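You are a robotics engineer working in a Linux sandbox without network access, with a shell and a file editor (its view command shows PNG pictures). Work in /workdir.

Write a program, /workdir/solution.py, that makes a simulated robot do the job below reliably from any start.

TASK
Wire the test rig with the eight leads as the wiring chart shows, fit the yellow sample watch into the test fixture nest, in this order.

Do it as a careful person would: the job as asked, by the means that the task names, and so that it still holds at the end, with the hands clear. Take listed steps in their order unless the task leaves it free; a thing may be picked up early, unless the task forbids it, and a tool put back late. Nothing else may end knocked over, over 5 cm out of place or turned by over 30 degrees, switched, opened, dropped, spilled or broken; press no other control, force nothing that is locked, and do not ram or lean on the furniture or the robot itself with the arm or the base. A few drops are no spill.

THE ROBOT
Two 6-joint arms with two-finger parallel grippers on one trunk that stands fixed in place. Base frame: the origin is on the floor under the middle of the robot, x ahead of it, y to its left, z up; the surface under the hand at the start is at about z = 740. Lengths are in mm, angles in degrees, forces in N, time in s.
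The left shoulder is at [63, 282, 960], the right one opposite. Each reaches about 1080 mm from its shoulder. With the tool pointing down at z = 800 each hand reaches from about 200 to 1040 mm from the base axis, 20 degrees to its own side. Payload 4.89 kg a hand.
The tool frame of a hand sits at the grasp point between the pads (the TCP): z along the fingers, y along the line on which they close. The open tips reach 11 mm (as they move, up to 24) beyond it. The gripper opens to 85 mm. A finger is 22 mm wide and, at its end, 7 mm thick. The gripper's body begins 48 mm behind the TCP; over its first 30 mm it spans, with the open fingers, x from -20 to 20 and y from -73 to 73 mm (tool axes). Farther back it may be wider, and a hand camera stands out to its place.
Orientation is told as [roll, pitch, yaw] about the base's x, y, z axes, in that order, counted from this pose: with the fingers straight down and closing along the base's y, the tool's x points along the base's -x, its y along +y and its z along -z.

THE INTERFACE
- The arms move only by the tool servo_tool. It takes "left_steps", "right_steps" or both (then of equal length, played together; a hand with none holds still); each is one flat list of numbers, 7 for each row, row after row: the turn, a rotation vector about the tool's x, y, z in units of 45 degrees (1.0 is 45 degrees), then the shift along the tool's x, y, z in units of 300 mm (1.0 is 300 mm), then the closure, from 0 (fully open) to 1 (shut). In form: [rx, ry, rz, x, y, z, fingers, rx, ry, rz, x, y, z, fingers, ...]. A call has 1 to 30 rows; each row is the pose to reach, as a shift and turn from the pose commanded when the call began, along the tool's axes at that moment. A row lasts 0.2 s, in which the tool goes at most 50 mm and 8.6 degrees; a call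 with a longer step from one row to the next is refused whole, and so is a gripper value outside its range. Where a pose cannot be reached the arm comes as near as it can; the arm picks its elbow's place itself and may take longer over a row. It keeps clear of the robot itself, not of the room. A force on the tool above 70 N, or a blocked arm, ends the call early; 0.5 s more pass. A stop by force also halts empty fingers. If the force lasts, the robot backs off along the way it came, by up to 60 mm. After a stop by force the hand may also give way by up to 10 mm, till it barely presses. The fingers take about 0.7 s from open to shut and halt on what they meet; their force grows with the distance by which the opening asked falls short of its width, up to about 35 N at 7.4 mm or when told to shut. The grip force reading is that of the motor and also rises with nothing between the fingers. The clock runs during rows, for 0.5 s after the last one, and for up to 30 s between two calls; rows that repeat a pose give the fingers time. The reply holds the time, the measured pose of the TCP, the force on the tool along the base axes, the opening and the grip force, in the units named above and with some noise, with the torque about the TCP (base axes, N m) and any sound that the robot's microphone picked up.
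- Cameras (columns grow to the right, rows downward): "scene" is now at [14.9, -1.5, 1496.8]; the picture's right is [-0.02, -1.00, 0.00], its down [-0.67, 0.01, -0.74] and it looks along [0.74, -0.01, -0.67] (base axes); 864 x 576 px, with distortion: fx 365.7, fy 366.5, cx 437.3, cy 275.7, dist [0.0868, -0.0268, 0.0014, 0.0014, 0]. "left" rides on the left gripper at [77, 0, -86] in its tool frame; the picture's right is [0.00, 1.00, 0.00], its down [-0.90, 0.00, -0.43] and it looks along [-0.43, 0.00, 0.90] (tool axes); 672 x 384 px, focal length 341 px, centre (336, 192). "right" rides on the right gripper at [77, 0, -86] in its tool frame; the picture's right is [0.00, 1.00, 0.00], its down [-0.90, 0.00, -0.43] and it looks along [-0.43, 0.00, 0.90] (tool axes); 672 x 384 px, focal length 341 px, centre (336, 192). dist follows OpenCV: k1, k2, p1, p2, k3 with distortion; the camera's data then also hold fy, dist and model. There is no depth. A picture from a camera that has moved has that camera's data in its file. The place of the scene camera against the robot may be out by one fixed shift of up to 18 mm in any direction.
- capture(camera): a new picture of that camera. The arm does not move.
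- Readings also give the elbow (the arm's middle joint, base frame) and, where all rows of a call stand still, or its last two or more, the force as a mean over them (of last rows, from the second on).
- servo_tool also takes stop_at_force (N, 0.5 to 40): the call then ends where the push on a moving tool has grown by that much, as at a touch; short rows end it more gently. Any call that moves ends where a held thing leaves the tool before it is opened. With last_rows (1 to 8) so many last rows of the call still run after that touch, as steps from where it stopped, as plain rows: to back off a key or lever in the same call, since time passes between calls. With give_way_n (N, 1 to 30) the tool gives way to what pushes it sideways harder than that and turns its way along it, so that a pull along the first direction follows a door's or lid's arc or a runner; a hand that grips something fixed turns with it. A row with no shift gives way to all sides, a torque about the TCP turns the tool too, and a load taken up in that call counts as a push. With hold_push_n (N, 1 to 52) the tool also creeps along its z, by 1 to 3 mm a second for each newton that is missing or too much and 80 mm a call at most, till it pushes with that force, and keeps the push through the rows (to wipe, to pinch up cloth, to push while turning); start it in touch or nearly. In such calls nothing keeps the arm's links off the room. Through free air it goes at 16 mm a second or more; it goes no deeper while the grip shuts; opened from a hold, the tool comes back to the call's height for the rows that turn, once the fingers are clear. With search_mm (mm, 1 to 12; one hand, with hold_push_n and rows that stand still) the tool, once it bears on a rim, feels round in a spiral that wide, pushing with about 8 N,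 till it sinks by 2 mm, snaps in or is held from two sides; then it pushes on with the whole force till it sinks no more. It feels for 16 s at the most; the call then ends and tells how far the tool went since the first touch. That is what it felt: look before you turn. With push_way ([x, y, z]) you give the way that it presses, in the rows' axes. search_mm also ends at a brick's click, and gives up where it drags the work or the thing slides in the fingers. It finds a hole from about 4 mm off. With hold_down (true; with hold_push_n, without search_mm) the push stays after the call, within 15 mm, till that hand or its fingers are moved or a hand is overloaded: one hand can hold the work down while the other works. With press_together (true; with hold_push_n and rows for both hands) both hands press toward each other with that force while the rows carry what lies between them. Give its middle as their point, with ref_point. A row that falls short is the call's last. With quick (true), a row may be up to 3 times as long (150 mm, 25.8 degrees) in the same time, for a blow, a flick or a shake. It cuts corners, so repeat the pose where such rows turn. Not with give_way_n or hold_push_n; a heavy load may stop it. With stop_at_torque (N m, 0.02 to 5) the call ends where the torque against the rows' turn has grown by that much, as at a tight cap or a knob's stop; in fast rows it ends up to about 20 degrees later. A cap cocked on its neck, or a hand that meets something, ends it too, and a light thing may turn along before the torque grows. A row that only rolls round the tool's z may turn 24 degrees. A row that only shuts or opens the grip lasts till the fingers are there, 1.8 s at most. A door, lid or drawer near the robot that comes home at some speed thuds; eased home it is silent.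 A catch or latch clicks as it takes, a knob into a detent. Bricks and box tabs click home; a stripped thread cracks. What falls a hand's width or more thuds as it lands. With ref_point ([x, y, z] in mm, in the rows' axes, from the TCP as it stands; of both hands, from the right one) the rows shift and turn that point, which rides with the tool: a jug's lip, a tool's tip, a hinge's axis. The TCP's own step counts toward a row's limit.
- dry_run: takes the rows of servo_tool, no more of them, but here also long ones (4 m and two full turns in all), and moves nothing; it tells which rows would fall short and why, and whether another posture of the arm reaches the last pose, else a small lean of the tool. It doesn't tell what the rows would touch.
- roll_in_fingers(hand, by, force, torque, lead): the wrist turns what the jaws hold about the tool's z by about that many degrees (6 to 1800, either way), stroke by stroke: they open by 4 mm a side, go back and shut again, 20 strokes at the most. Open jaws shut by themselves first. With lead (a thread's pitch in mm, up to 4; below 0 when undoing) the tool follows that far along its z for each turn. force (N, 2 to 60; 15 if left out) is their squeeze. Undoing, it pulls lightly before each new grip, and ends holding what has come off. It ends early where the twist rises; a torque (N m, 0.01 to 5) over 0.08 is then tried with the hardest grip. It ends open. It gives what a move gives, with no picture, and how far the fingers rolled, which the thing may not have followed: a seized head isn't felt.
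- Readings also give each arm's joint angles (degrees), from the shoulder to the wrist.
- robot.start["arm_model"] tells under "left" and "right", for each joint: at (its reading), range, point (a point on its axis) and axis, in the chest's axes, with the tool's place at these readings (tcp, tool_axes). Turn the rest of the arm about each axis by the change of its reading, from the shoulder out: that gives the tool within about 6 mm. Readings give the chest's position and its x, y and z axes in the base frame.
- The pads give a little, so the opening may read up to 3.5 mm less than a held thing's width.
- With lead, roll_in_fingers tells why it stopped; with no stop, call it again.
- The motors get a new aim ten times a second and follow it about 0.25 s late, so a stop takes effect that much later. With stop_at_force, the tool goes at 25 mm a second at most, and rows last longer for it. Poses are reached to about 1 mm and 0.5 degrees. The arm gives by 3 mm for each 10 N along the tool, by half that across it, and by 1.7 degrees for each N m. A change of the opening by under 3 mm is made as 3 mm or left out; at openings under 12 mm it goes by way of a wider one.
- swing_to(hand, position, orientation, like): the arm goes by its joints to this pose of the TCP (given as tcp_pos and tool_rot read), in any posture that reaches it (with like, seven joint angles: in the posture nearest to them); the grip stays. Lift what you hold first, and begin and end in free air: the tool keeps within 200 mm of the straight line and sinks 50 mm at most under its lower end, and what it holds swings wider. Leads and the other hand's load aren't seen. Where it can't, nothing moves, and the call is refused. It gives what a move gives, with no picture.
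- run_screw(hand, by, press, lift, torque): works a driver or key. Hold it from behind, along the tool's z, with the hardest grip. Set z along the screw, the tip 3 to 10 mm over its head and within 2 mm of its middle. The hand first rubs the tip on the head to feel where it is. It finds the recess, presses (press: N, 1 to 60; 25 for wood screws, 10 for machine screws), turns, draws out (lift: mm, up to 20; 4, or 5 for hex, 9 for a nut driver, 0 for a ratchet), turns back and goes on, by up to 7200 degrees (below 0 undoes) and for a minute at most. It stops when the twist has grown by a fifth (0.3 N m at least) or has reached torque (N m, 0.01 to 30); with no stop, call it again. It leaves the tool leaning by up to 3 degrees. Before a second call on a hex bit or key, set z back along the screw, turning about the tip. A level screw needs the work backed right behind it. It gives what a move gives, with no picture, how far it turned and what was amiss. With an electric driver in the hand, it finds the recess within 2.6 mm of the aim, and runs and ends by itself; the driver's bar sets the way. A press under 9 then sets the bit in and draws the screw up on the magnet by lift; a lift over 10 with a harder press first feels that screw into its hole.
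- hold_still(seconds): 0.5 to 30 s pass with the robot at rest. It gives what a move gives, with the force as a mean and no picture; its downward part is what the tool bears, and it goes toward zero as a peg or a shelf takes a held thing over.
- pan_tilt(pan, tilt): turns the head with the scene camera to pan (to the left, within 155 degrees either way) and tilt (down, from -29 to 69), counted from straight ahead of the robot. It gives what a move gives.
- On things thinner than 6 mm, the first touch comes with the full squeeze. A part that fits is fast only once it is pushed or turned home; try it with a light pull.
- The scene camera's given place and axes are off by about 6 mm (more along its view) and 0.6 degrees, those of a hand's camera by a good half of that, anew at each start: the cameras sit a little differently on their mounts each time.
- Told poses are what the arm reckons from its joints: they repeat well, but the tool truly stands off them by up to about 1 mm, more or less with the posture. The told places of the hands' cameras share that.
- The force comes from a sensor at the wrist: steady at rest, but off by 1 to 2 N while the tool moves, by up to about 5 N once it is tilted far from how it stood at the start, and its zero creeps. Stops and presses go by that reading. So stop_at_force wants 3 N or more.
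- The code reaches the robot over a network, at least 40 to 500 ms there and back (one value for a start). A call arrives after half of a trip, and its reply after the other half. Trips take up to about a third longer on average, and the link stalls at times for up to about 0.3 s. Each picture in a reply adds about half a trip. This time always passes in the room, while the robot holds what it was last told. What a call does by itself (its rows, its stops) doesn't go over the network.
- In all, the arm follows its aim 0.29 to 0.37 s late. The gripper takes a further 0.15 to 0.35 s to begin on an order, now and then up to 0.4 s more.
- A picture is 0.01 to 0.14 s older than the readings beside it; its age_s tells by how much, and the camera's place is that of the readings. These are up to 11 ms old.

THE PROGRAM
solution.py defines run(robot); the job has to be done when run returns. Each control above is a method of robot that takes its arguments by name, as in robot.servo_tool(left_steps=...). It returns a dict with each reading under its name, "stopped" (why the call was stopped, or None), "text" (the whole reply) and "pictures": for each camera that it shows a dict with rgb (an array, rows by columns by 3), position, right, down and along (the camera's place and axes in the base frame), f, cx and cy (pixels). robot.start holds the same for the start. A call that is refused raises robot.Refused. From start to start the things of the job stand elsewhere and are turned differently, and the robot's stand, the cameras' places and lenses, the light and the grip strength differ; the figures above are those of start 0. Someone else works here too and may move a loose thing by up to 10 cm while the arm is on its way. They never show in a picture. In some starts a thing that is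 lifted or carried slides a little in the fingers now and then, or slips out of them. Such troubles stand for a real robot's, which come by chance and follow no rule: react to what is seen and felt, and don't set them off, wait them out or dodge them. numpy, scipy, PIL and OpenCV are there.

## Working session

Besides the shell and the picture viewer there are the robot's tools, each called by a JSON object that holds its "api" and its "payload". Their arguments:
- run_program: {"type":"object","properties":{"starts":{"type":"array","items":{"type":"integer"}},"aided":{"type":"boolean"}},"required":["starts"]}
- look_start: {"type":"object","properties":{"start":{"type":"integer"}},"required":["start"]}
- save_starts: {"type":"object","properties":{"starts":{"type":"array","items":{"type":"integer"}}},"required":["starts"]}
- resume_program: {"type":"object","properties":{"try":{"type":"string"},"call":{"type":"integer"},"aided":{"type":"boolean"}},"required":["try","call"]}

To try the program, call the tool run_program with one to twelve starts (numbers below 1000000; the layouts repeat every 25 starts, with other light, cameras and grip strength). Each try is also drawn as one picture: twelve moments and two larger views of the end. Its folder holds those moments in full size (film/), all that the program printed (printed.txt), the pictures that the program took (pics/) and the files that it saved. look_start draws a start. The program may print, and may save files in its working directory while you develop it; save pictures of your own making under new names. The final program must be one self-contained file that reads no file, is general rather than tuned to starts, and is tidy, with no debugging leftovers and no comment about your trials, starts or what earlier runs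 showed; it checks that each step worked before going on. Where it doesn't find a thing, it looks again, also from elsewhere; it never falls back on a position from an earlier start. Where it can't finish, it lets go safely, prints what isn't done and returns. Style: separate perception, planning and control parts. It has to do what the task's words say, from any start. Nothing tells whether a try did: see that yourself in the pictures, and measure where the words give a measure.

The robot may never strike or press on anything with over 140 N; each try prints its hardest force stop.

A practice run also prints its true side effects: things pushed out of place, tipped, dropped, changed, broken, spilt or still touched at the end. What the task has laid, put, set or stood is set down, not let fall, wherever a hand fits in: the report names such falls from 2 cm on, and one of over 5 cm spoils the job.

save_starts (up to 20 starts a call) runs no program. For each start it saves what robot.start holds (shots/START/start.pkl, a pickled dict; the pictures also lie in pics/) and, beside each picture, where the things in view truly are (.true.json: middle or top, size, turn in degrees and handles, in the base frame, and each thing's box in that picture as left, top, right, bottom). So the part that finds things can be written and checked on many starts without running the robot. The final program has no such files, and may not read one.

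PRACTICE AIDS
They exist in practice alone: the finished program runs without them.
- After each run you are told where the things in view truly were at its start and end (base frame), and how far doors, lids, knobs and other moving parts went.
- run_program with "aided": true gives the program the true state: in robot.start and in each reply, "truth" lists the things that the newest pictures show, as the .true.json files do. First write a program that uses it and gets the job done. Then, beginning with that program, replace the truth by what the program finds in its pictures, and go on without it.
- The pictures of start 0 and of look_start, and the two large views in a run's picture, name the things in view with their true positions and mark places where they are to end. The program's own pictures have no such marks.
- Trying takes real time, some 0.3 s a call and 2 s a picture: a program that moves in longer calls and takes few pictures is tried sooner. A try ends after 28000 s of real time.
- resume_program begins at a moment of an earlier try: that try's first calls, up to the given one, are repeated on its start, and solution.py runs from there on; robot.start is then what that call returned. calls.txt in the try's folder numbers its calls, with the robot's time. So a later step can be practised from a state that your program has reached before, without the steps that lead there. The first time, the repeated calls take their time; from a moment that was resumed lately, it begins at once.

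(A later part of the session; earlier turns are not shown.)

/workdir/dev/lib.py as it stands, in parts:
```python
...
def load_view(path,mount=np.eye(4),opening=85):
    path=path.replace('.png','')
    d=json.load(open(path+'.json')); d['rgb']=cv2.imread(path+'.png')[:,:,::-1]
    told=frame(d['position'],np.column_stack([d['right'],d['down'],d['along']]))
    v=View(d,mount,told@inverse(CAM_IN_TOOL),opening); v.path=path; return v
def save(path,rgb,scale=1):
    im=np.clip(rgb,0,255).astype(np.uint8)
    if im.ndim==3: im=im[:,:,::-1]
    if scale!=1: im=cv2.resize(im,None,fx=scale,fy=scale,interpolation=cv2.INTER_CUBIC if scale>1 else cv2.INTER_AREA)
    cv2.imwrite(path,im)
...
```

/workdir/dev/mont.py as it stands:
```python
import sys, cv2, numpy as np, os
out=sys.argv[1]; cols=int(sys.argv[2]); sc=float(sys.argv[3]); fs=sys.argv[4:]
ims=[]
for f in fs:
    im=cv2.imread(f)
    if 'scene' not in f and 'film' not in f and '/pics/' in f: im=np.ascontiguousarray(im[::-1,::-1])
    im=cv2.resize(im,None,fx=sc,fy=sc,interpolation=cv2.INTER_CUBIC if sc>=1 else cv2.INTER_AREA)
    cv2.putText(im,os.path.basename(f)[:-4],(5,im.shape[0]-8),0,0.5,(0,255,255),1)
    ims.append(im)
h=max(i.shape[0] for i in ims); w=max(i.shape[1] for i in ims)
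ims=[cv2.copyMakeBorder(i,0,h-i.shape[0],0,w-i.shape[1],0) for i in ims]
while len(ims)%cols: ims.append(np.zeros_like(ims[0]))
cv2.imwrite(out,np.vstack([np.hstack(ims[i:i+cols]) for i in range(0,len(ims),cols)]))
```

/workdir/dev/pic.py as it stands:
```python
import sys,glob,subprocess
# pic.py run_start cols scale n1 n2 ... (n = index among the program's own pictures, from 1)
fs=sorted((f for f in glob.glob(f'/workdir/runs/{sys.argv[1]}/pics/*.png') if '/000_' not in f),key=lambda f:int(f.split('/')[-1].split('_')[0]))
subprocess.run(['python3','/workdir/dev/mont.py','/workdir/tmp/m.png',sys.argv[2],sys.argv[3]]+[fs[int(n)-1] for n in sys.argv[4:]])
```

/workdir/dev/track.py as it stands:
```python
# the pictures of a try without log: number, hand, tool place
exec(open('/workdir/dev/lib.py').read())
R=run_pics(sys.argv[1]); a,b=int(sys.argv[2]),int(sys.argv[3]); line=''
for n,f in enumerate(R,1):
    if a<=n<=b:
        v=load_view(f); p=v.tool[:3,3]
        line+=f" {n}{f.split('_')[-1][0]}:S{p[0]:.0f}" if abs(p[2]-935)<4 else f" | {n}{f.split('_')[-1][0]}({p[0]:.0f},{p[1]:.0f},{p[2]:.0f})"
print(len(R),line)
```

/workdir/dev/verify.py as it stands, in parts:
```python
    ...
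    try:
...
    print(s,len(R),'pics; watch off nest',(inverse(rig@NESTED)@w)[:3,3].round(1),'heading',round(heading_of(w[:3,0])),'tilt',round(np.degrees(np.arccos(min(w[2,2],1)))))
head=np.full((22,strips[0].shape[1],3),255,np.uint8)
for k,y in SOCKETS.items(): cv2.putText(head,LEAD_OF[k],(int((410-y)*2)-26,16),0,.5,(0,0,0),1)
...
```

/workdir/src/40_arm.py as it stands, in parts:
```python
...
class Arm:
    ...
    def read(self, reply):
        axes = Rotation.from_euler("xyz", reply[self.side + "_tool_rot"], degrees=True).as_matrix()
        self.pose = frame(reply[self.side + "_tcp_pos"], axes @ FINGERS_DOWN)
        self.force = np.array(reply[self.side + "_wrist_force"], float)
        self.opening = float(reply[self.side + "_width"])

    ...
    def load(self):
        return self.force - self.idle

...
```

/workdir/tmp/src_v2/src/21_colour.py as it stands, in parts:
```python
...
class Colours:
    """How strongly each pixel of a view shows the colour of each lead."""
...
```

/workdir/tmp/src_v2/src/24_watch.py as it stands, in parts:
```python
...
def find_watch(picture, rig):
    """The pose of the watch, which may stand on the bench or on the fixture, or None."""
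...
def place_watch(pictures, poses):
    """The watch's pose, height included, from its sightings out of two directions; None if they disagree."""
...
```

```bash
cd /workdir && cat src/60_job.py src/31_plan.py
```

```text
# ---------------------------------------------------------------------------
# The job
# ---------------------------------------------------------------------------

class Job:
    """Decides what to do next from what has been seen, till all is done or nothing is left to try."""

    STEPS = 70
    FAILURES = 8
    RESEATS = 2
    WATCH_SHIFTS = 4
    WATCH_STEPS = 9
    RIG_VIEWS = ((660.0, 130.0, 1000.0), (600.0, 300.0, 1000.0), (700.0, 220.0, 960.0))

    def __init__(self, robot):
        self.robot = robot
        self.arms = {side: Arm(robot, side) for side in ("left", "right")}
        self.bench = Bench()
        self.workers = {}
        self.active = None
        self.failures, self.stalls, self.reseats = Counter(), Counter(), Counter()
        self.shifts_left = self.WATCH_SHIFTS
        self.nested = False

    def park(self, side):
        arm = self.arms[side]
        arm.cross_to(frame([520.0, arm.outward * 430.0, 1000.0], FINGERS_DOWN), FULL_OPENING)

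    def use(self, side):
        """Give the bench to one arm."""
        if self.active != side:
            self.park("left" if side == "right" else "right")
            self.active = side
        return self.workers.get(side)

    @staticmethod
    def side_of(place):
        return "left" if place[1] > 0 else "right"

    def locate_rig(self):
        rig = find_rig([View(self.robot.start["pictures"][side], np.eye(4), arm.pose, arm.opening)
                        for side, arm in self.arms.items()])
        for x, y, z in self.RIG_VIEWS:
            if rig is None:
                for arm in self.arms.values():
                    arm.cross_to(frame([x, y * arm.outward, z], FINGERS_DOWN), FULL_OPENING)
                rig = find_rig([arm.look() for arm in self.arms.values()])
        if rig is None:
            raise Trouble("the rig was not found")
        return rig

    def prepare(self):
        rig = self.locate_rig()
        for side in ("right", "left"):
            self.use(side)
            self.workers[side] = Worker(self.arms[side], rig, self.bench)
            self.survey(side)

    def survey(self, side, again=0):
        worker = self.use(side)
        self.bench.update(worker.survey(again), worker.rig)
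        log_cover(self.bench)
        log("survey", side, " ".join(f"{p.colour[:3]}({p.place[0]:.0f},{p.place[1]:.0f},{p.heading:.0f})" for p in self.bench.loose), "gaps", {k: round(v, 1) for k, v in self.bench.gaps.items() if v > 1}, len(self.bench.gaps))

    def survey_all(self, again=0):
        for side in sorted(self.arms, key=lambda side: side != self.active):
            self.survey(side, again)

    def attempt(self, thing, side, work):
        """Let an arm work on the watch or on the lead of a colour; tell whether that went without trouble."""
        worker = self.use(side)
        try:
            work(worker)
        except Trouble as trouble:
            log("TROUBLE", trouble)
            self.failures[thing] += 1
            worker.let_go()
            return False
        return True

    def work_at(self, socket, work):
        """Let the nearer arm work on the plug in a socket, and look at the result."""
        side = self.side_of(apply(self.workers["left"].rig, socket_place(socket)))
        self.attempt(LEAD_OF[socket], side, lambda worker: work(worker, socket))
        self.survey(side)

    def unfinished(self):
        return [colour for colour in CHART if self.bench.open_sockets(colour) and self.failures[colour] < self.FAILURES]

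    def make_way(self):
        """Stand the watch aside if it is in the way of the wiring; tell whether it was."""
        watch = self.bench.watch
        if watch is None or not self.shifts_left or not bars_wiring(self.workers["left"].rig, watch, self.unfinished()):
            return False
        self.shifts_left -= 1
        side = self.side_of(watch[:3, 3])
        log("ASIDE", watch[:3, 3])
        self.attempt("watch", side, Worker.stand_watch_aside)
        self.survey(side)
        return True

    def reseat_next(self):
        """Push a plug that stands out in again; tell whether there was one."""
        for socket in self.bench.short_sockets():
            if self.reseats[socket] < self.RESEATS:
                self.reseats[socket] += 1
                log("RESEAT", socket)
                self.work_at(socket, Worker.reseat)
                return True
        return False

    def rework_next(self, stalls):
        """Draw out a begun lead whose second plug has been missed so often; tell whether there was one."""
        for colour in self.unfinished():
            plugged = [socket for socket in CHART[colour] if socket in self.bench.gaps]
            if plugged and self.stalls[colour] >= stalls:
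                self.stalls[colour] = 0
                self.failures[colour] += 1
                log("REWORK", plugged[0])
                self.work_at(plugged[0], Worker.rework)
                return True
        return False

    def plug_next(self):
        """Take the next loose plug to its socket, or its lead out of the way; tell whether there was one."""
        bench = self.bench
        rooms = {side: worker.room for side, worker in self.workers.items()}
        errand = next_errand(bench, rooms, self.active, self.unfinished())
        if errand is None:
            return False
        plug, socket, colour = errand.plug, errand.socket, errand.plug.colour
        log("PLUG", colour, plug.place, round(plug.heading), "->", socket, errand.side, round(errand.cost, 1))
        begun = len(bench.open_sockets(colour)) == 1
        choosy = self.failures[colour] < (4 if begun else 2)
        went_well = self.attempt(colour, errand.side, lambda worker: worker.run_errand(plug, socket, choosy))
        if not went_well or socket in bench.open_sockets(colour):
            grasp = self.workers[errand.side].grasp
            bench.setbacks.append((plug, grasp and grasp.along))
            self.stalls[colour] += begun
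        bench.forget_plug(plug)
        self.survey(errand.side)
        return True

    def wire(self):
        looks = 0
        for _ in range(self.STEPS):
            if (self.make_way() or self.reseat_next() or self.rework_next(stalls=2) or self.plug_next()
                    or looks >= 2 and self.rework_next(stalls=0)):
                looks = 0
            elif looks == len(Worker.SURVEYS) or looks and self.bench.wired():
                break
            else:
                self.survey_all(looks)
                looks += 1

    def fit_watch(self):
        bench, misses = self.bench, 0
        for _ in range(self.WATCH_STEPS):
            if bench.watch is None:
                self.survey_all(misses)
            expected = self.workers["left"].rig @ NESTED if bench.watch is None else bench.watch
            worker = self.use(self.side_of(expected[:3, 3]))
            bench.watch = worker.examine_watch(expected, misses)
            if bench.watch is None:
                misses += 1
                continue
            self.nested = is_nested(worker.rig, bench.watch)
            if self.nested:
                return
            try:
                bench.watch = worker.move_watch(bench.watch)
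            except Trouble as trouble:
                log("TROUBLE", trouble)
                worker.let_go()

    def finish(self):
        if self.active in self.workers:
            self.workers[self.active].let_go()
        if self.active:
            self.park(self.active)

    def undone(self):
        things = [f"the {colour} lead is not home in {socket}" for socket, colour in LEAD_OF.items()
                  if self.bench.gaps.get(socket, np.inf) > HOME_GAP]
        return things + ["the watch is not in its nest"] * (not self.nested)


def run(robot):
    job = Job(robot)
    try:
        job.prepare()
        job.wire()
        if job.bench.wired():
            job.fit_watch()
    except Trouble as trouble:
        print("Stopped:", trouble)
    try:
        job.finish()
    except Trouble as trouble:
        print("The hand could not be put away:", trouble)
    undone = job.undone()
    undone = [text.split(" in ")[-1] for text in undone]  # log
    print("Not done: " + "; ".join(undone) if undone else "All eight leads are wired and the watch is in its nest.")


# ---------------------------------------------------------------------------
# Planning: room for the hand
# ---------------------------------------------------------------------------

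@lru_cache(maxsize=None)
def hand_points(opening):
    shares = np.linspace(0.0, 1.0, 6)[:, None]
    return np.concatenate([start + shares * (end - start)
                           for piece in hand_pieces(opening) for start, end in itertools.combinations(piece, 2)])


class Room:
    """Tells where one arm's hand may be: within reach and clear of the solid things."""

    def __init__(self, reach, rig, bench):
        self.reach, self.rig = reach, rig
        self.floor = -SOCKET_HEIGHT
        blocks = [((0.0, right, self.floor), (BOX_DEPTH, left, top)) for right, left, top in BOXES]
        blocks.append(((CHART_STAND, -BENCH_HALF, self.floor), (400.0, BENCH_HALF, 400.0)))
        self.fixed = np.array(blocks)
        self.bench = bench

    def blocks(self, ignore):
        blocks = [socket_place(socket) + [(-38.0 - gap, -7.0, -7.0), (0.0, 7.0, 7.0)]
                  for socket, gap in self.bench.gaps.items() if socket != ignore]
        if self.bench.watch is not None and ignore != "watch":
            top = apply(inverse(self.rig), self.bench.watch[:3, 3])
            blocks.append(top + [(-30.0, -30.0, -30.0), (30.0, 30.0, 0.0)])
        return np.array([*self.fixed, *blocks])

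    def fits(self, pose, opening, margin=3.0, ignore=None):
        points = apply(inverse(self.rig) @ pose, hand_points(round(opening)))[:, None]
        blocks = self.blocks(ignore)
        return not np.any(np.all((points > blocks[:, 0] - margin) & (points < blocks[:, 1] + margin), -1))

    def allows(self, pose, opening, margin=3.0, ignore=None):
        return self.reach.allows(pose) and self.fits(pose, opening, margin, ignore)

    def bench_height(self, place):
        return apply(self.rig, [*apply(inverse(self.rig), place)[:2], self.floor])[2]

    def viewpoints(self, target, headings, leans, distance, off_axis):
        """Poses from which the camera sees a target at that distance and angle from the fingers' direction."""
        spot = CAMERA_PLACE + distance * (turn(Y, -off_axis) @ Z)
        for lean, heading in itertools.product(leans, headings):
            axes = tool_axes(heading, lean)
            pose = frame(target - axes @ spot, axes)
            if self.allows(pose, LOOK_OPENING, 10.0) and self.reach.allows(shifted(pose, 60.0 * Z)):
                yield pose


def lowest_tip(tool, opening):
    corners = grid([-FINGER_HALF, FINGER_HALF], [-opening / 2, opening / 2], [tip_reach(opening)]).reshape(-1, 3)
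    return apply(tool, corners)[:, 2].min()


# ---------------------------------------------------------------------------
# Planning: grasps of a plug
# ---------------------------------------------------------------------------

@dataclass
class Grasp:
    """How the fingers stand to a plug; with a twist near zero the camera is on the cord's side."""
    twist: float
    lean: float
    along: float
    opening: float = 24.0
    shallow: bool = False
    direct: bool = True
    cost: float = 0.0

    def tool(self, plug_pose):
        axes = plug_pose[:3, :3] @ tool_axes(self.twist, self.lean)
        tool = frame(apply(plug_pose, self.along * X), axes)
        tips = plug_pose[2, 3] - PLUG_RADIUS + (4.6 if self.shallow else 0.8)
        return shifted(tool, axes[:, 2] * (tips - lowest_tip(tool, 2 * PLUG_RADIUS)) / axes[2, 2])


def grip_of(tool, plug_pose):
    """A plug's pose in the tool frame once the pads have centred it."""
    local = inverse(tool) @ plug_pose
    along, across = unit(local[:3, 0] * [1, 0, 1]), Y * np.sign(local[1, 1])
    return frame(local[:3, 3] * [1, 0, 1], np.column_stack([along, across, np.cross(along, across)]))


def at_socket(rig, socket, grip, gap, aside=0.0, up=0.0, rock=0.0):
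    """The tool's pose that holds a plug before a socket, a gap short of home and rocked about the socket's mouth."""
    mouth = frame(socket_place(socket) + [0.0, aside, up], turn(Y, rock))
    return rig @ mouth @ frame((-PLUG_HALF - gap) * X) @ inverse(grip)


def before_socket(rig, socket, grip):
    return at_socket(rig, socket, grip, 50.0, up=30.0)


def clutter_costs(clutter, along):
    """The ways to stand the fingers beside a plug, as opening, shallowness and cost."""
    if clutter is None:
        return [(24.0, False, 0.0)]
    crossed = any(abs(crossing - along) < FINGER_HALF + 2.0 for crossing in clutter.crossings)
    ways = []
    for opening in (24.0, 21.0, 18.0, 30.0):
        half = opening / 2
        blocked = clutter.area(clutter.bodies, along, PLUG_RADIUS, half + 4.0) > 3
        grazing = clutter.area(clutter.bodies, along, PLUG_RADIUS, half + 9.0) > 3
        underfoot = clutter.area(clutter.cords, along, half - 0.5, half + 8.5) > 5
        between_pads = clutter.area(clutter.cords, along, PLUG_RADIUS, half) > 5
        cost = 30.0 * blocked + 12.0 * crossed + 2.0 * grazing + underfoot + between_pads + 0.01 * (opening - 24.0) ** 2
        ways.append((opening, between_pads, cost))
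    return ways


def plan_grasp(room, plug, socket, clutter=None):
    """The best grasp of a plug: one that can take it into the socket, or else one that can move it; or None."""
    grasps, failed = [], room.bench.setbacks_at(plug)
    for along in (-3.0, -6.0, -9.0, -12.0, 0.0, 4.0, 9.0, 13.0, -17.0):
        opening, shallow, cost = min(clutter_costs(clutter, along), key=lambda way: way[2])
        cost += 0.09 * abs(along + 3.0) + 6.0 * sum(tried is not None and abs(tried - along) < 7.0 for tried in failed)
        if socket is not None and -12.0 <= along <= 0.0:
            grasps += [Grasp(twist, lean, along, opening, shallow, True,
                             cost + 0.05 * abs(lean - 10.0) + 0.04 * abs(twist))
                       for twist in (0.0, 4.0, -4.0, 8.0, -8.0) for lean in (4.0, 7.0, 10.0, 15.0, 22.0)]
        grasps += [Grasp(side + twist, lean, along, opening, shallow, False,
                         5.0 * (socket is not None) + cost + 0.03 * abs(lean) + 0.04 * abs(twist))
                   for side in (0.0, 180.0) for twist in (0.0, 8.0, -8.0) for lean in (0.0, 12.0, -12.0, 25.0, -25.0)]
    for grasp in sorted(grasps, key=lambda grasp: grasp.cost):
        tool = grasp.tool(plug.pose)
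        if not (room.reach.allows(tool) and room.reach.allows(shifted(tool, LIFT * Z))):
            continue
        if grasp.direct:
            grip = grip_of(tool, plug.pose)
            if not (room.reach.allows(at_socket(room.rig, socket, grip, -10.0))
                    and room.fits(at_socket(room.rig, socket, grip, 0.0), 2 * PLUG_RADIUS, 2.0)):
                continue
        if room.fits(tool, grasp.opening) and room.fits(shifted(tool, 25.0 * Z), grasp.opening):
            return grasp
    return None


def plan_level(room, socket, grip, slide, pitch):
    """The grip to reckon with for a plug that has slid and pitched; None if it is better taken anew.

    Some of the pitch may stay where the hand has no room to take it all out.
    """
    if abs(pitch) > 9.5:
        return None
    for rest in (0.0, 2.0, 4.0):
        correction = np.sign(pitch) * max(abs(pitch) - rest, 0.0) * (abs(pitch) > 1.6)
        level = grip @ frame(slide * X, turn(Y, -correction))
        if (room.reach.allows(at_socket(room.rig, socket, level, -9.0), 1.5)
                and room.fits(at_socket(room.rig, socket, level, 0.0), 2 * PLUG_RADIUS, -2.0)):
            return level
    return None
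```

```bash
cd /workdir && python3 - <<'E'
s=open('dev/verify.py').read()
s=s.replace("""    P=[Colours(load_view(f,mount,45),rig) for f in R[-2:]]; w=place_watch(P,[find_watch(p,rig) for p in P])
    print(""","""    try:
        P=[Colours(load_view(f,mount,45),rig) for f in R[-2:]]; w=place_watch(P,[find_watch(p,rig) for p in P]); w[0]
    except Exception as e:
        print(s,'no watch in the last pictures'); continue
    print(""")
open('dev/verify.py','w').write(s)
E
time python3 dev/verify.py 044; python3 dev/track.py 044_start6010 24 400
```

```text
6001 189 pics; watch off nest [ 0.4 -0.2 -0.5] heading 0 tilt 0
6003 175 pics; watch off nest [0.  0.8 0.1] heading 0 tilt 0
6004 182 pics; watch off nest [-0.2  1.3 -0.1] heading 0 tilt 0
6007 175 pics; watch off nest [-0.1  0.3  0.3] heading 0 tilt 0
6010 no watch in the last pictures
6012 186 pics; watch off nest [-0.1 -1.  -0.3] heading 0 tilt 0
6017 175 pics; watch off nest [0.4 0.6 0.4] heading 1 tilt 0
6019 188 pics; watch off nest [-0.8  0.8 -0.5] heading 0 tilt 0
6020 189 pics; watch off nest [-0.4 -0.  -0.2] heading 0 tilt 0
6021 203 pics; watch off nest [-0.2 -0.3 -0. ] heading 0 tilt 0
6023 189 pics; watch off nest [-0.6  0.1  0. ] heading 0 tilt 0
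6024 190 pics; watch off nest [ 0.4  0.5 -0.1] heading 0 tilt 0
213  24l:S712 | 25l(721,233,823) | 26l(771,222,806) | 27l(851,171,790) 28l:S713 29l:S712 30l:S712 31l:S712 32l:S712 | 33l(627,349,823) | 34l(655,307,806) | 35l(851,321,789) 36l:S713 37l:S712 38l:S712 39l:S713 40l:S712 | 41l(692,128,823) | 42l(732,94,806) | 43l(851,61,790) 44l:S712 45l:S713 46l:S711 47l:S712 48l:S712 | 49l(677,299,822) | 50l(688,247,806) | 51l(851,129,790) 52l:S712 53l:S712 54l:S712 55l:S713 56l:S712 | 57l(645,334,823) | 58l(694,351,806) | 59l(852,-23,790) 60l:S712 61l:S712 62l:S712 63l:S713 64l:S713 | 65l(686,291,823) | 66l(716,249,806) | 67l(850,237,789) 68l:S711 69l:S713 70l:S712 71l:S712 72l:S713 | 73r(731,-222,823) | 74r(776,-208,806) 75r:S713 76r:S713 77r:S713 78r:S713 79r:S714 | 80r(733,-113,823) | 81r(779,-110,807) | 82r(849,-302,791) 83r:S714 84r:S714 85r:S714 86r:S713 87r:S713 | 88r(718,-23,823) | 89r(736,-73,807) | 90r(851,-107,791) 91r:S715 92r:S714 93r:S714 94r:S713 95r:S712 | 96r(718,-331,823) | 97r(767,-345,807) | 98r(849,-65,789) 99r:S714 100r:S713 101r:S713 102r:S713 103r:S714 | 104r(715,-371,824) | 105r(739,-326,807) | 106r(848,-259,789) 107r:S713 108r:S714 109r:S714 110r:S713 111r:S713 | 112r(719,-449,823) | 113r(770,-454,808) | 114r(848,-150,789) 115r:S715 116r:S714 117r:S713 118r:S712 119r:S713 | 120r(754,-460,825) | 121r(769,-412,808) | 122r(848,-369,790) 123r:S713 124r:S713 125r:S714 126r:S713 127r:S713 | 128r(686,-154,824) | 129r(680,-205,807) | 130r(847,-192,790) 131r:S714 132r:S713 133r:S713 134r:S714 135r:S712 | 136r(768,-466,824) | 137r(770,-416,808) | 138r(849,-411,789) 139r:S713 140r:S713 141r:S714 142r:S714 143r:S713 | 144l(661,-62,823) | 145l(653,-30,805) 146l:S712 147l:S712 148l:S712 149l:S712 150l:S713 | 151l(660,-61,823) 152l:S713 153l:S711 154l:S713 155l:S712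 156l:S711 | 157l(663,-62,823) | 158l(654,-29,805) 159l:S712 160l:S712 161l:S712 162l:S712 163l:S712 | 164l(666,-47,822) | 165l(664,14,806) 166l:S713 167l:S712 168l:S712 169l:S712 170l:S712 | 171l(666,-47,824) | 172l(665,15,807) 173l:S713 174l:S712 175l:S713 176l:S712 177l:S712 | 178l(666,-47,823) | 179l(664,15,806) 180l:S713 181l:S712 182l:S712 183l:S711 184l:S711 185l:S712 186l:S713 187l:S712 188l:S713 189l:S712 190r:S713 191r:S713 192r:S714 193r:S713 194r:S713 195r:S662 196r:S662 197r:S662 198r:S661 199r:S661 200l:S660 201l:S660 202l:S660 203l:S661 204l:S661 205l:S760 206l:S760 207l:S760 208l:S760 209r:S762 210r:S761 211r:S762 212r:S762 213r:S762
real	0m59.995s
user	0m54.924s
sys	0m4.016s
```

View /workdir/tmp/strips.png

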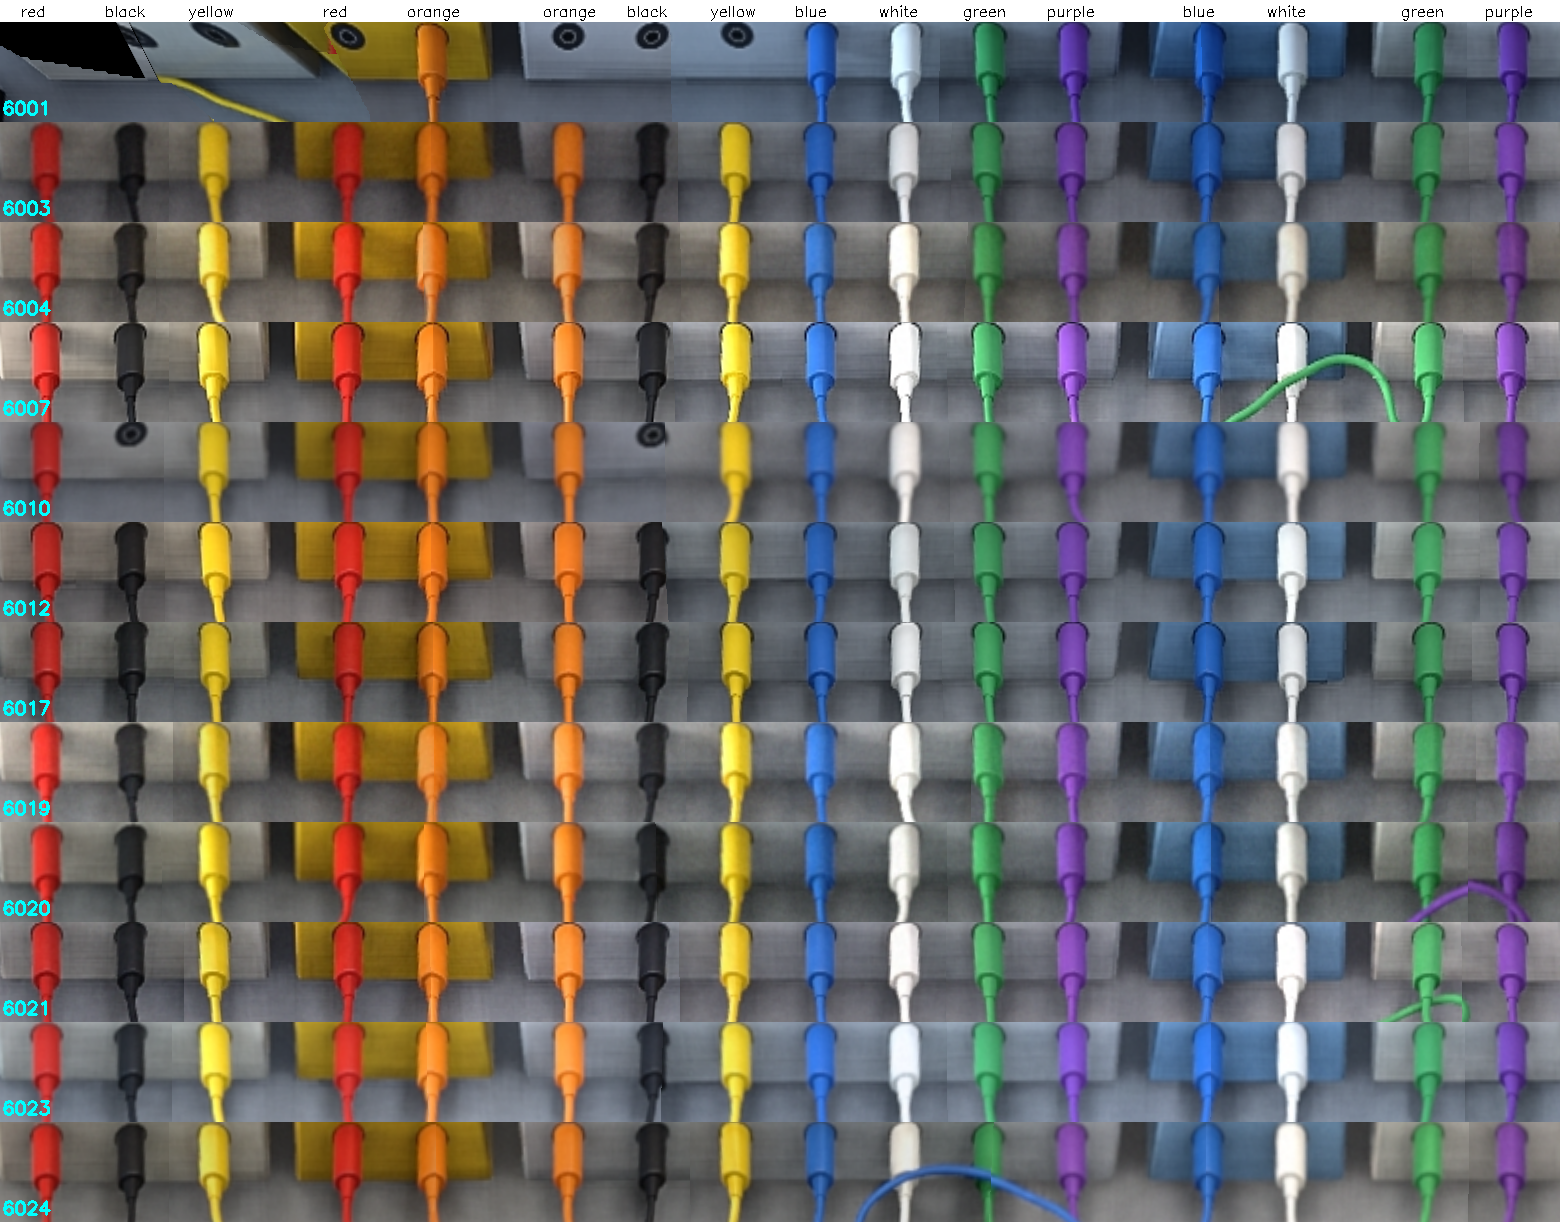

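```bash
cd /workdir && python3 dev/pic.py 044_start6010 3 0.9 20 139 144 145 151 158 164 165 179
```

```text
(no output)
```

View /workdir/tmp/m.png

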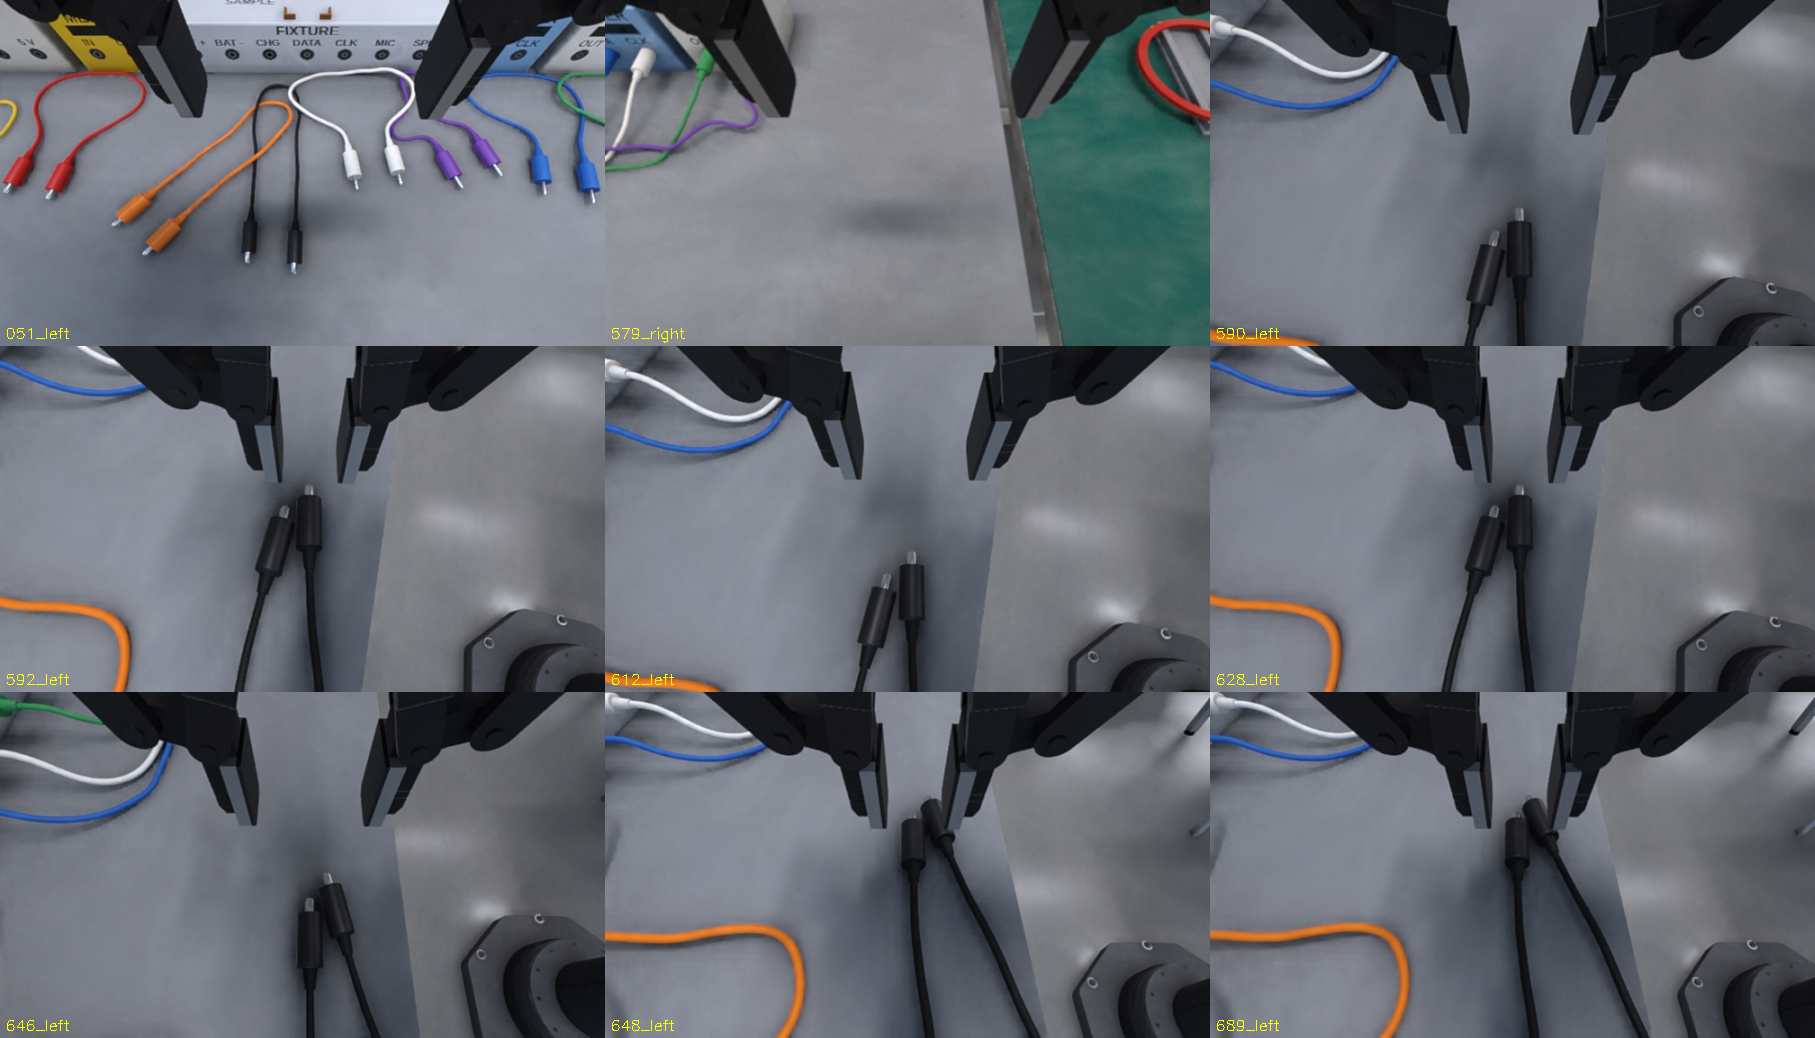

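```bash
cd /workdir && python3 dev/track.py 044_start6001 140 400; ls runs/044_start6001; cat runs/044_start6001/printed.txt; python3 dev/pic.py 044_start6001 3 0.9 178 179 180 181 182 183 184 185 186
```

```text
189  | 140l(715,476,929) | 141l(717,606,928) | 142l(635,361,817) | 143l(680,340,802) | 144l(855,322,785) | 145l(712,87,930) | 146l(714,216,930) | 147l(715,347,929) | 148l(716,476,929) | 149l(716,607,928) | 150l(728,640,817) | 151l(724,588,800) | 152l(855,472,784) | 153l(716,607,929) | 154l(715,477,929) | 155l(714,347,929) | 156l(713,217,929) | 157l(713,87,930) | 158l(669,213,817) | 159l(682,163,801) | 160l(855,431,785) | 161l(716,606,929) | 162l(716,477,929) | 163l(714,346,929) | 164l(714,218,930) | 165l(712,87,930) | 166l(712,122,818) | 167l(716,174,802) | 168l(852,169,784) | 169l(713,87,930) | 170l(714,216,929) | 171l(714,347,929) | 172l(715,476,929) | 173l(717,607,928) | 174l(717,606,929) | 175l(715,476,929) | 176l(714,347,929) | 177l(714,217,929) | 178l(713,87,931) 179r:S711 180r:S712 181r:S712 182r:S712 183r:S712 | 184l(914,543,847) | 185l(868,541,859) | 186l(871,543,764) | 187l(933,84,860) | 188l(944,86,928) | 189l(929,82,929)
calls.txt
film
film.png
pics
printed.txt
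solution.py
All eight leads are wired and the watch is in its nest.
```

View /workdir/tmp/m.png

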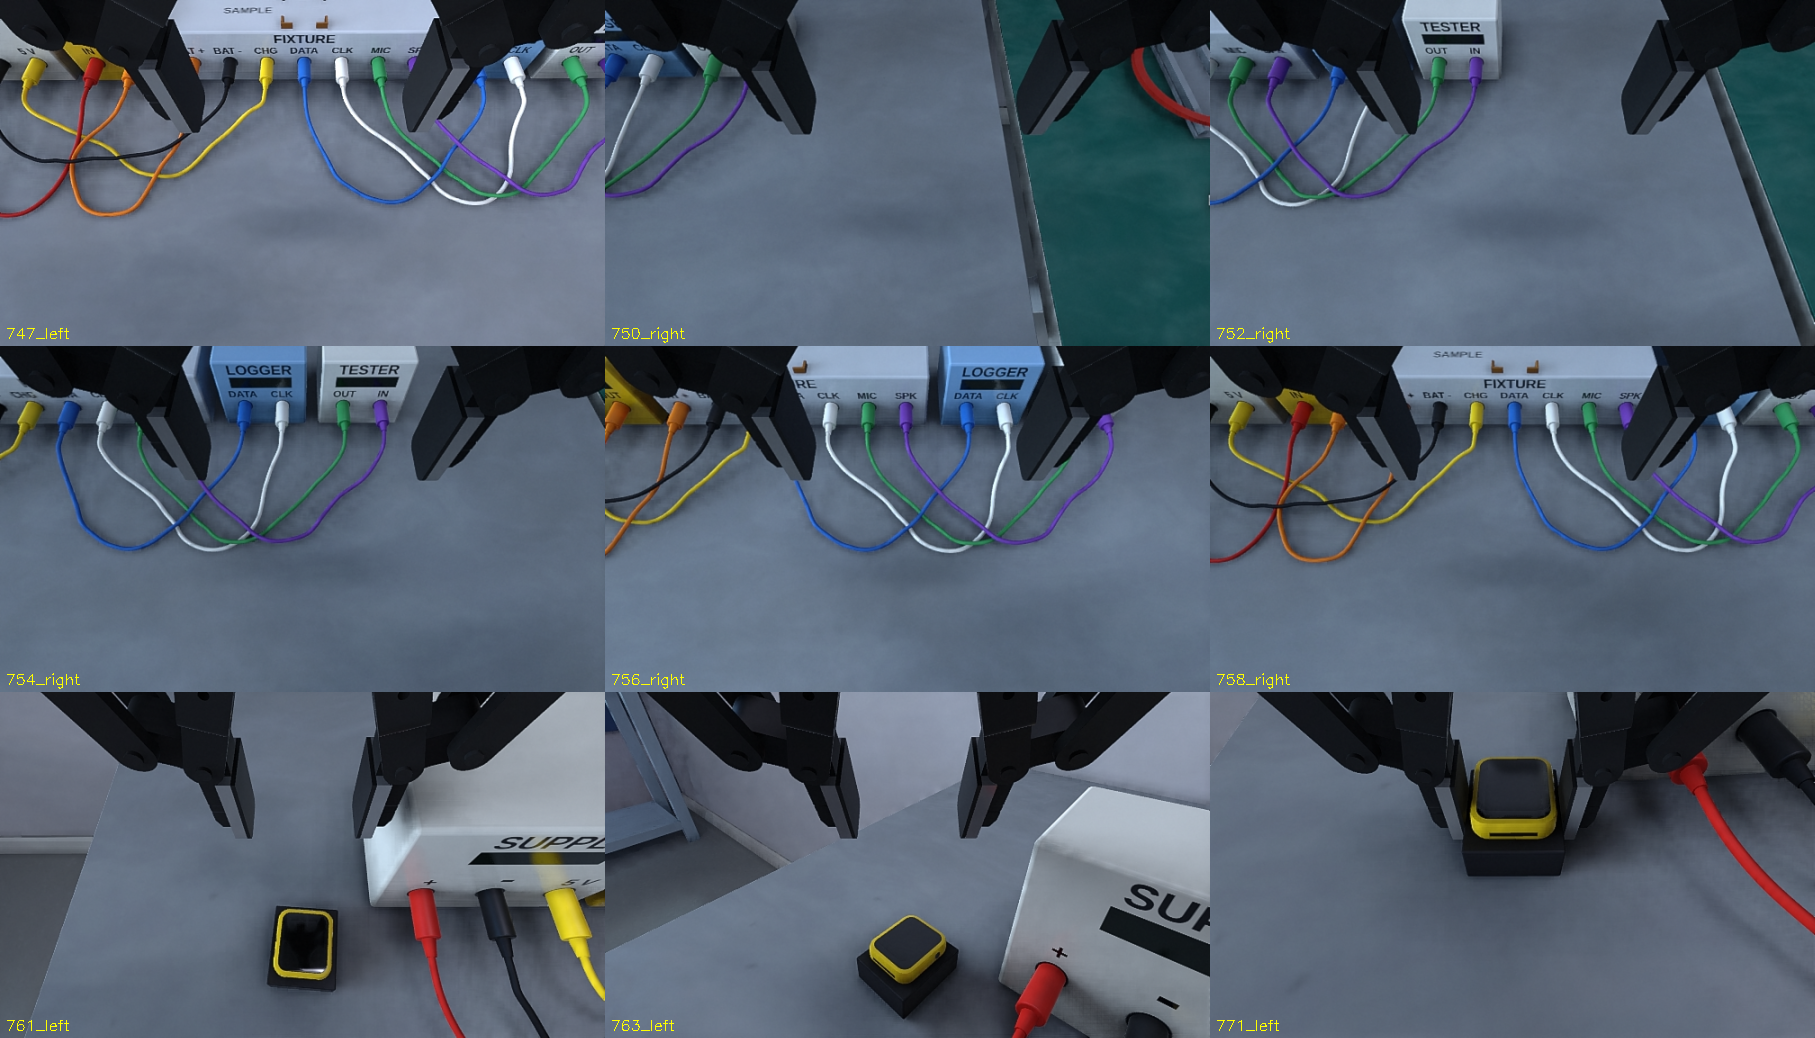

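```bash
cd /workdir && sed -n 585,700p runs/044_start6010/calls.txt | cut -c1-150 | head -60; python3 - <<'E'
exec(open('/workdir/dev/lib.py').read())
cal=pickle.load(open('/workdir/tmp/cal_044_start6001.pkl','rb'))
for s in cal: print(s, cal[s][0][:3,3])
cal=pickle.load(open('/workdir/tmp/cal_044_start6010.pkl','rb'))
for s in cal:
    print(s, cal[s][0][:3,3]); np.save(f'/workdir/runs/044_start6010/{s}_cal.npy',np.array(cal[s]))
E
```

```text
585 1380.9 s capture
586 1383.2 s servo_tool
587 1383.3 s capture
588 1385.5 s servo_tool
589 1385.6 s capture
590 1387.8 s servo_tool
591 1388.0 s capture
592 1390.2 s servo_tool
593 1390.3 s capture
594 1397.5 s servo_tool
595 1397.7 s capture
596 1399.6 s servo_tool
597 1399.8 s capture
598 1401.0 s servo_tool
599 1403.8 s servo_tool
600 1404.7 s servo_tool
601 1406.0 s servo_tool
602 1410.8 s servo_tool
603 1415.8 s servo_tool
604 1415.9 s capture
605 1418.1 s servo_tool
606 1418.2 s capture
607 1420.4 s servo_tool
608 1420.5 s capture
609 1422.8 s servo_tool
610 1422.9 s capture
611 1425.1 s servo_tool
612 1425.2 s capture
613 1432.7 s servo_tool
614 1432.8 s capture
615 1434.8 s servo_tool
616 1434.9 s capture
617 1436.1 s servo_tool
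618 1437.2 s servo_tool
619 1438.4 s servo_tool
620 1441.1 s servo_tool
621 1442.0 s servo_tool
622 1443.1 s servo_tool
623 1447.9 s servo_tool
624 1452.8 s servo_tool
625 1452.9 s capture
626 1455.2 s servo_tool
627 1455.3 s capture
628 1457.5 s servo_tool
629 1457.6 s capture
630 1459.8 s servo_tool
631 1460.0 s capture
632 1462.4 s servo_tool
633 1462.5 s capture
634 1469.8 s servo_tool
635 1469.9 s capture
636 1472.0 s servo_tool
637 1472.2 s capture
638 1473.4 s servo_tool
639 1476.3 s servo_tool
640 1477.2 s servo_tool
641 1478.3 s servo_tool
642 1483.1 s servo_tool
643 1488.1 s servo_tool
644 1488.2 s capture
left [899.   85.2 769.8]
right [899.9  84.6 770. ]
left [900.4 -65.2 770.6]
right [901.2 -65.7 770.7]
```

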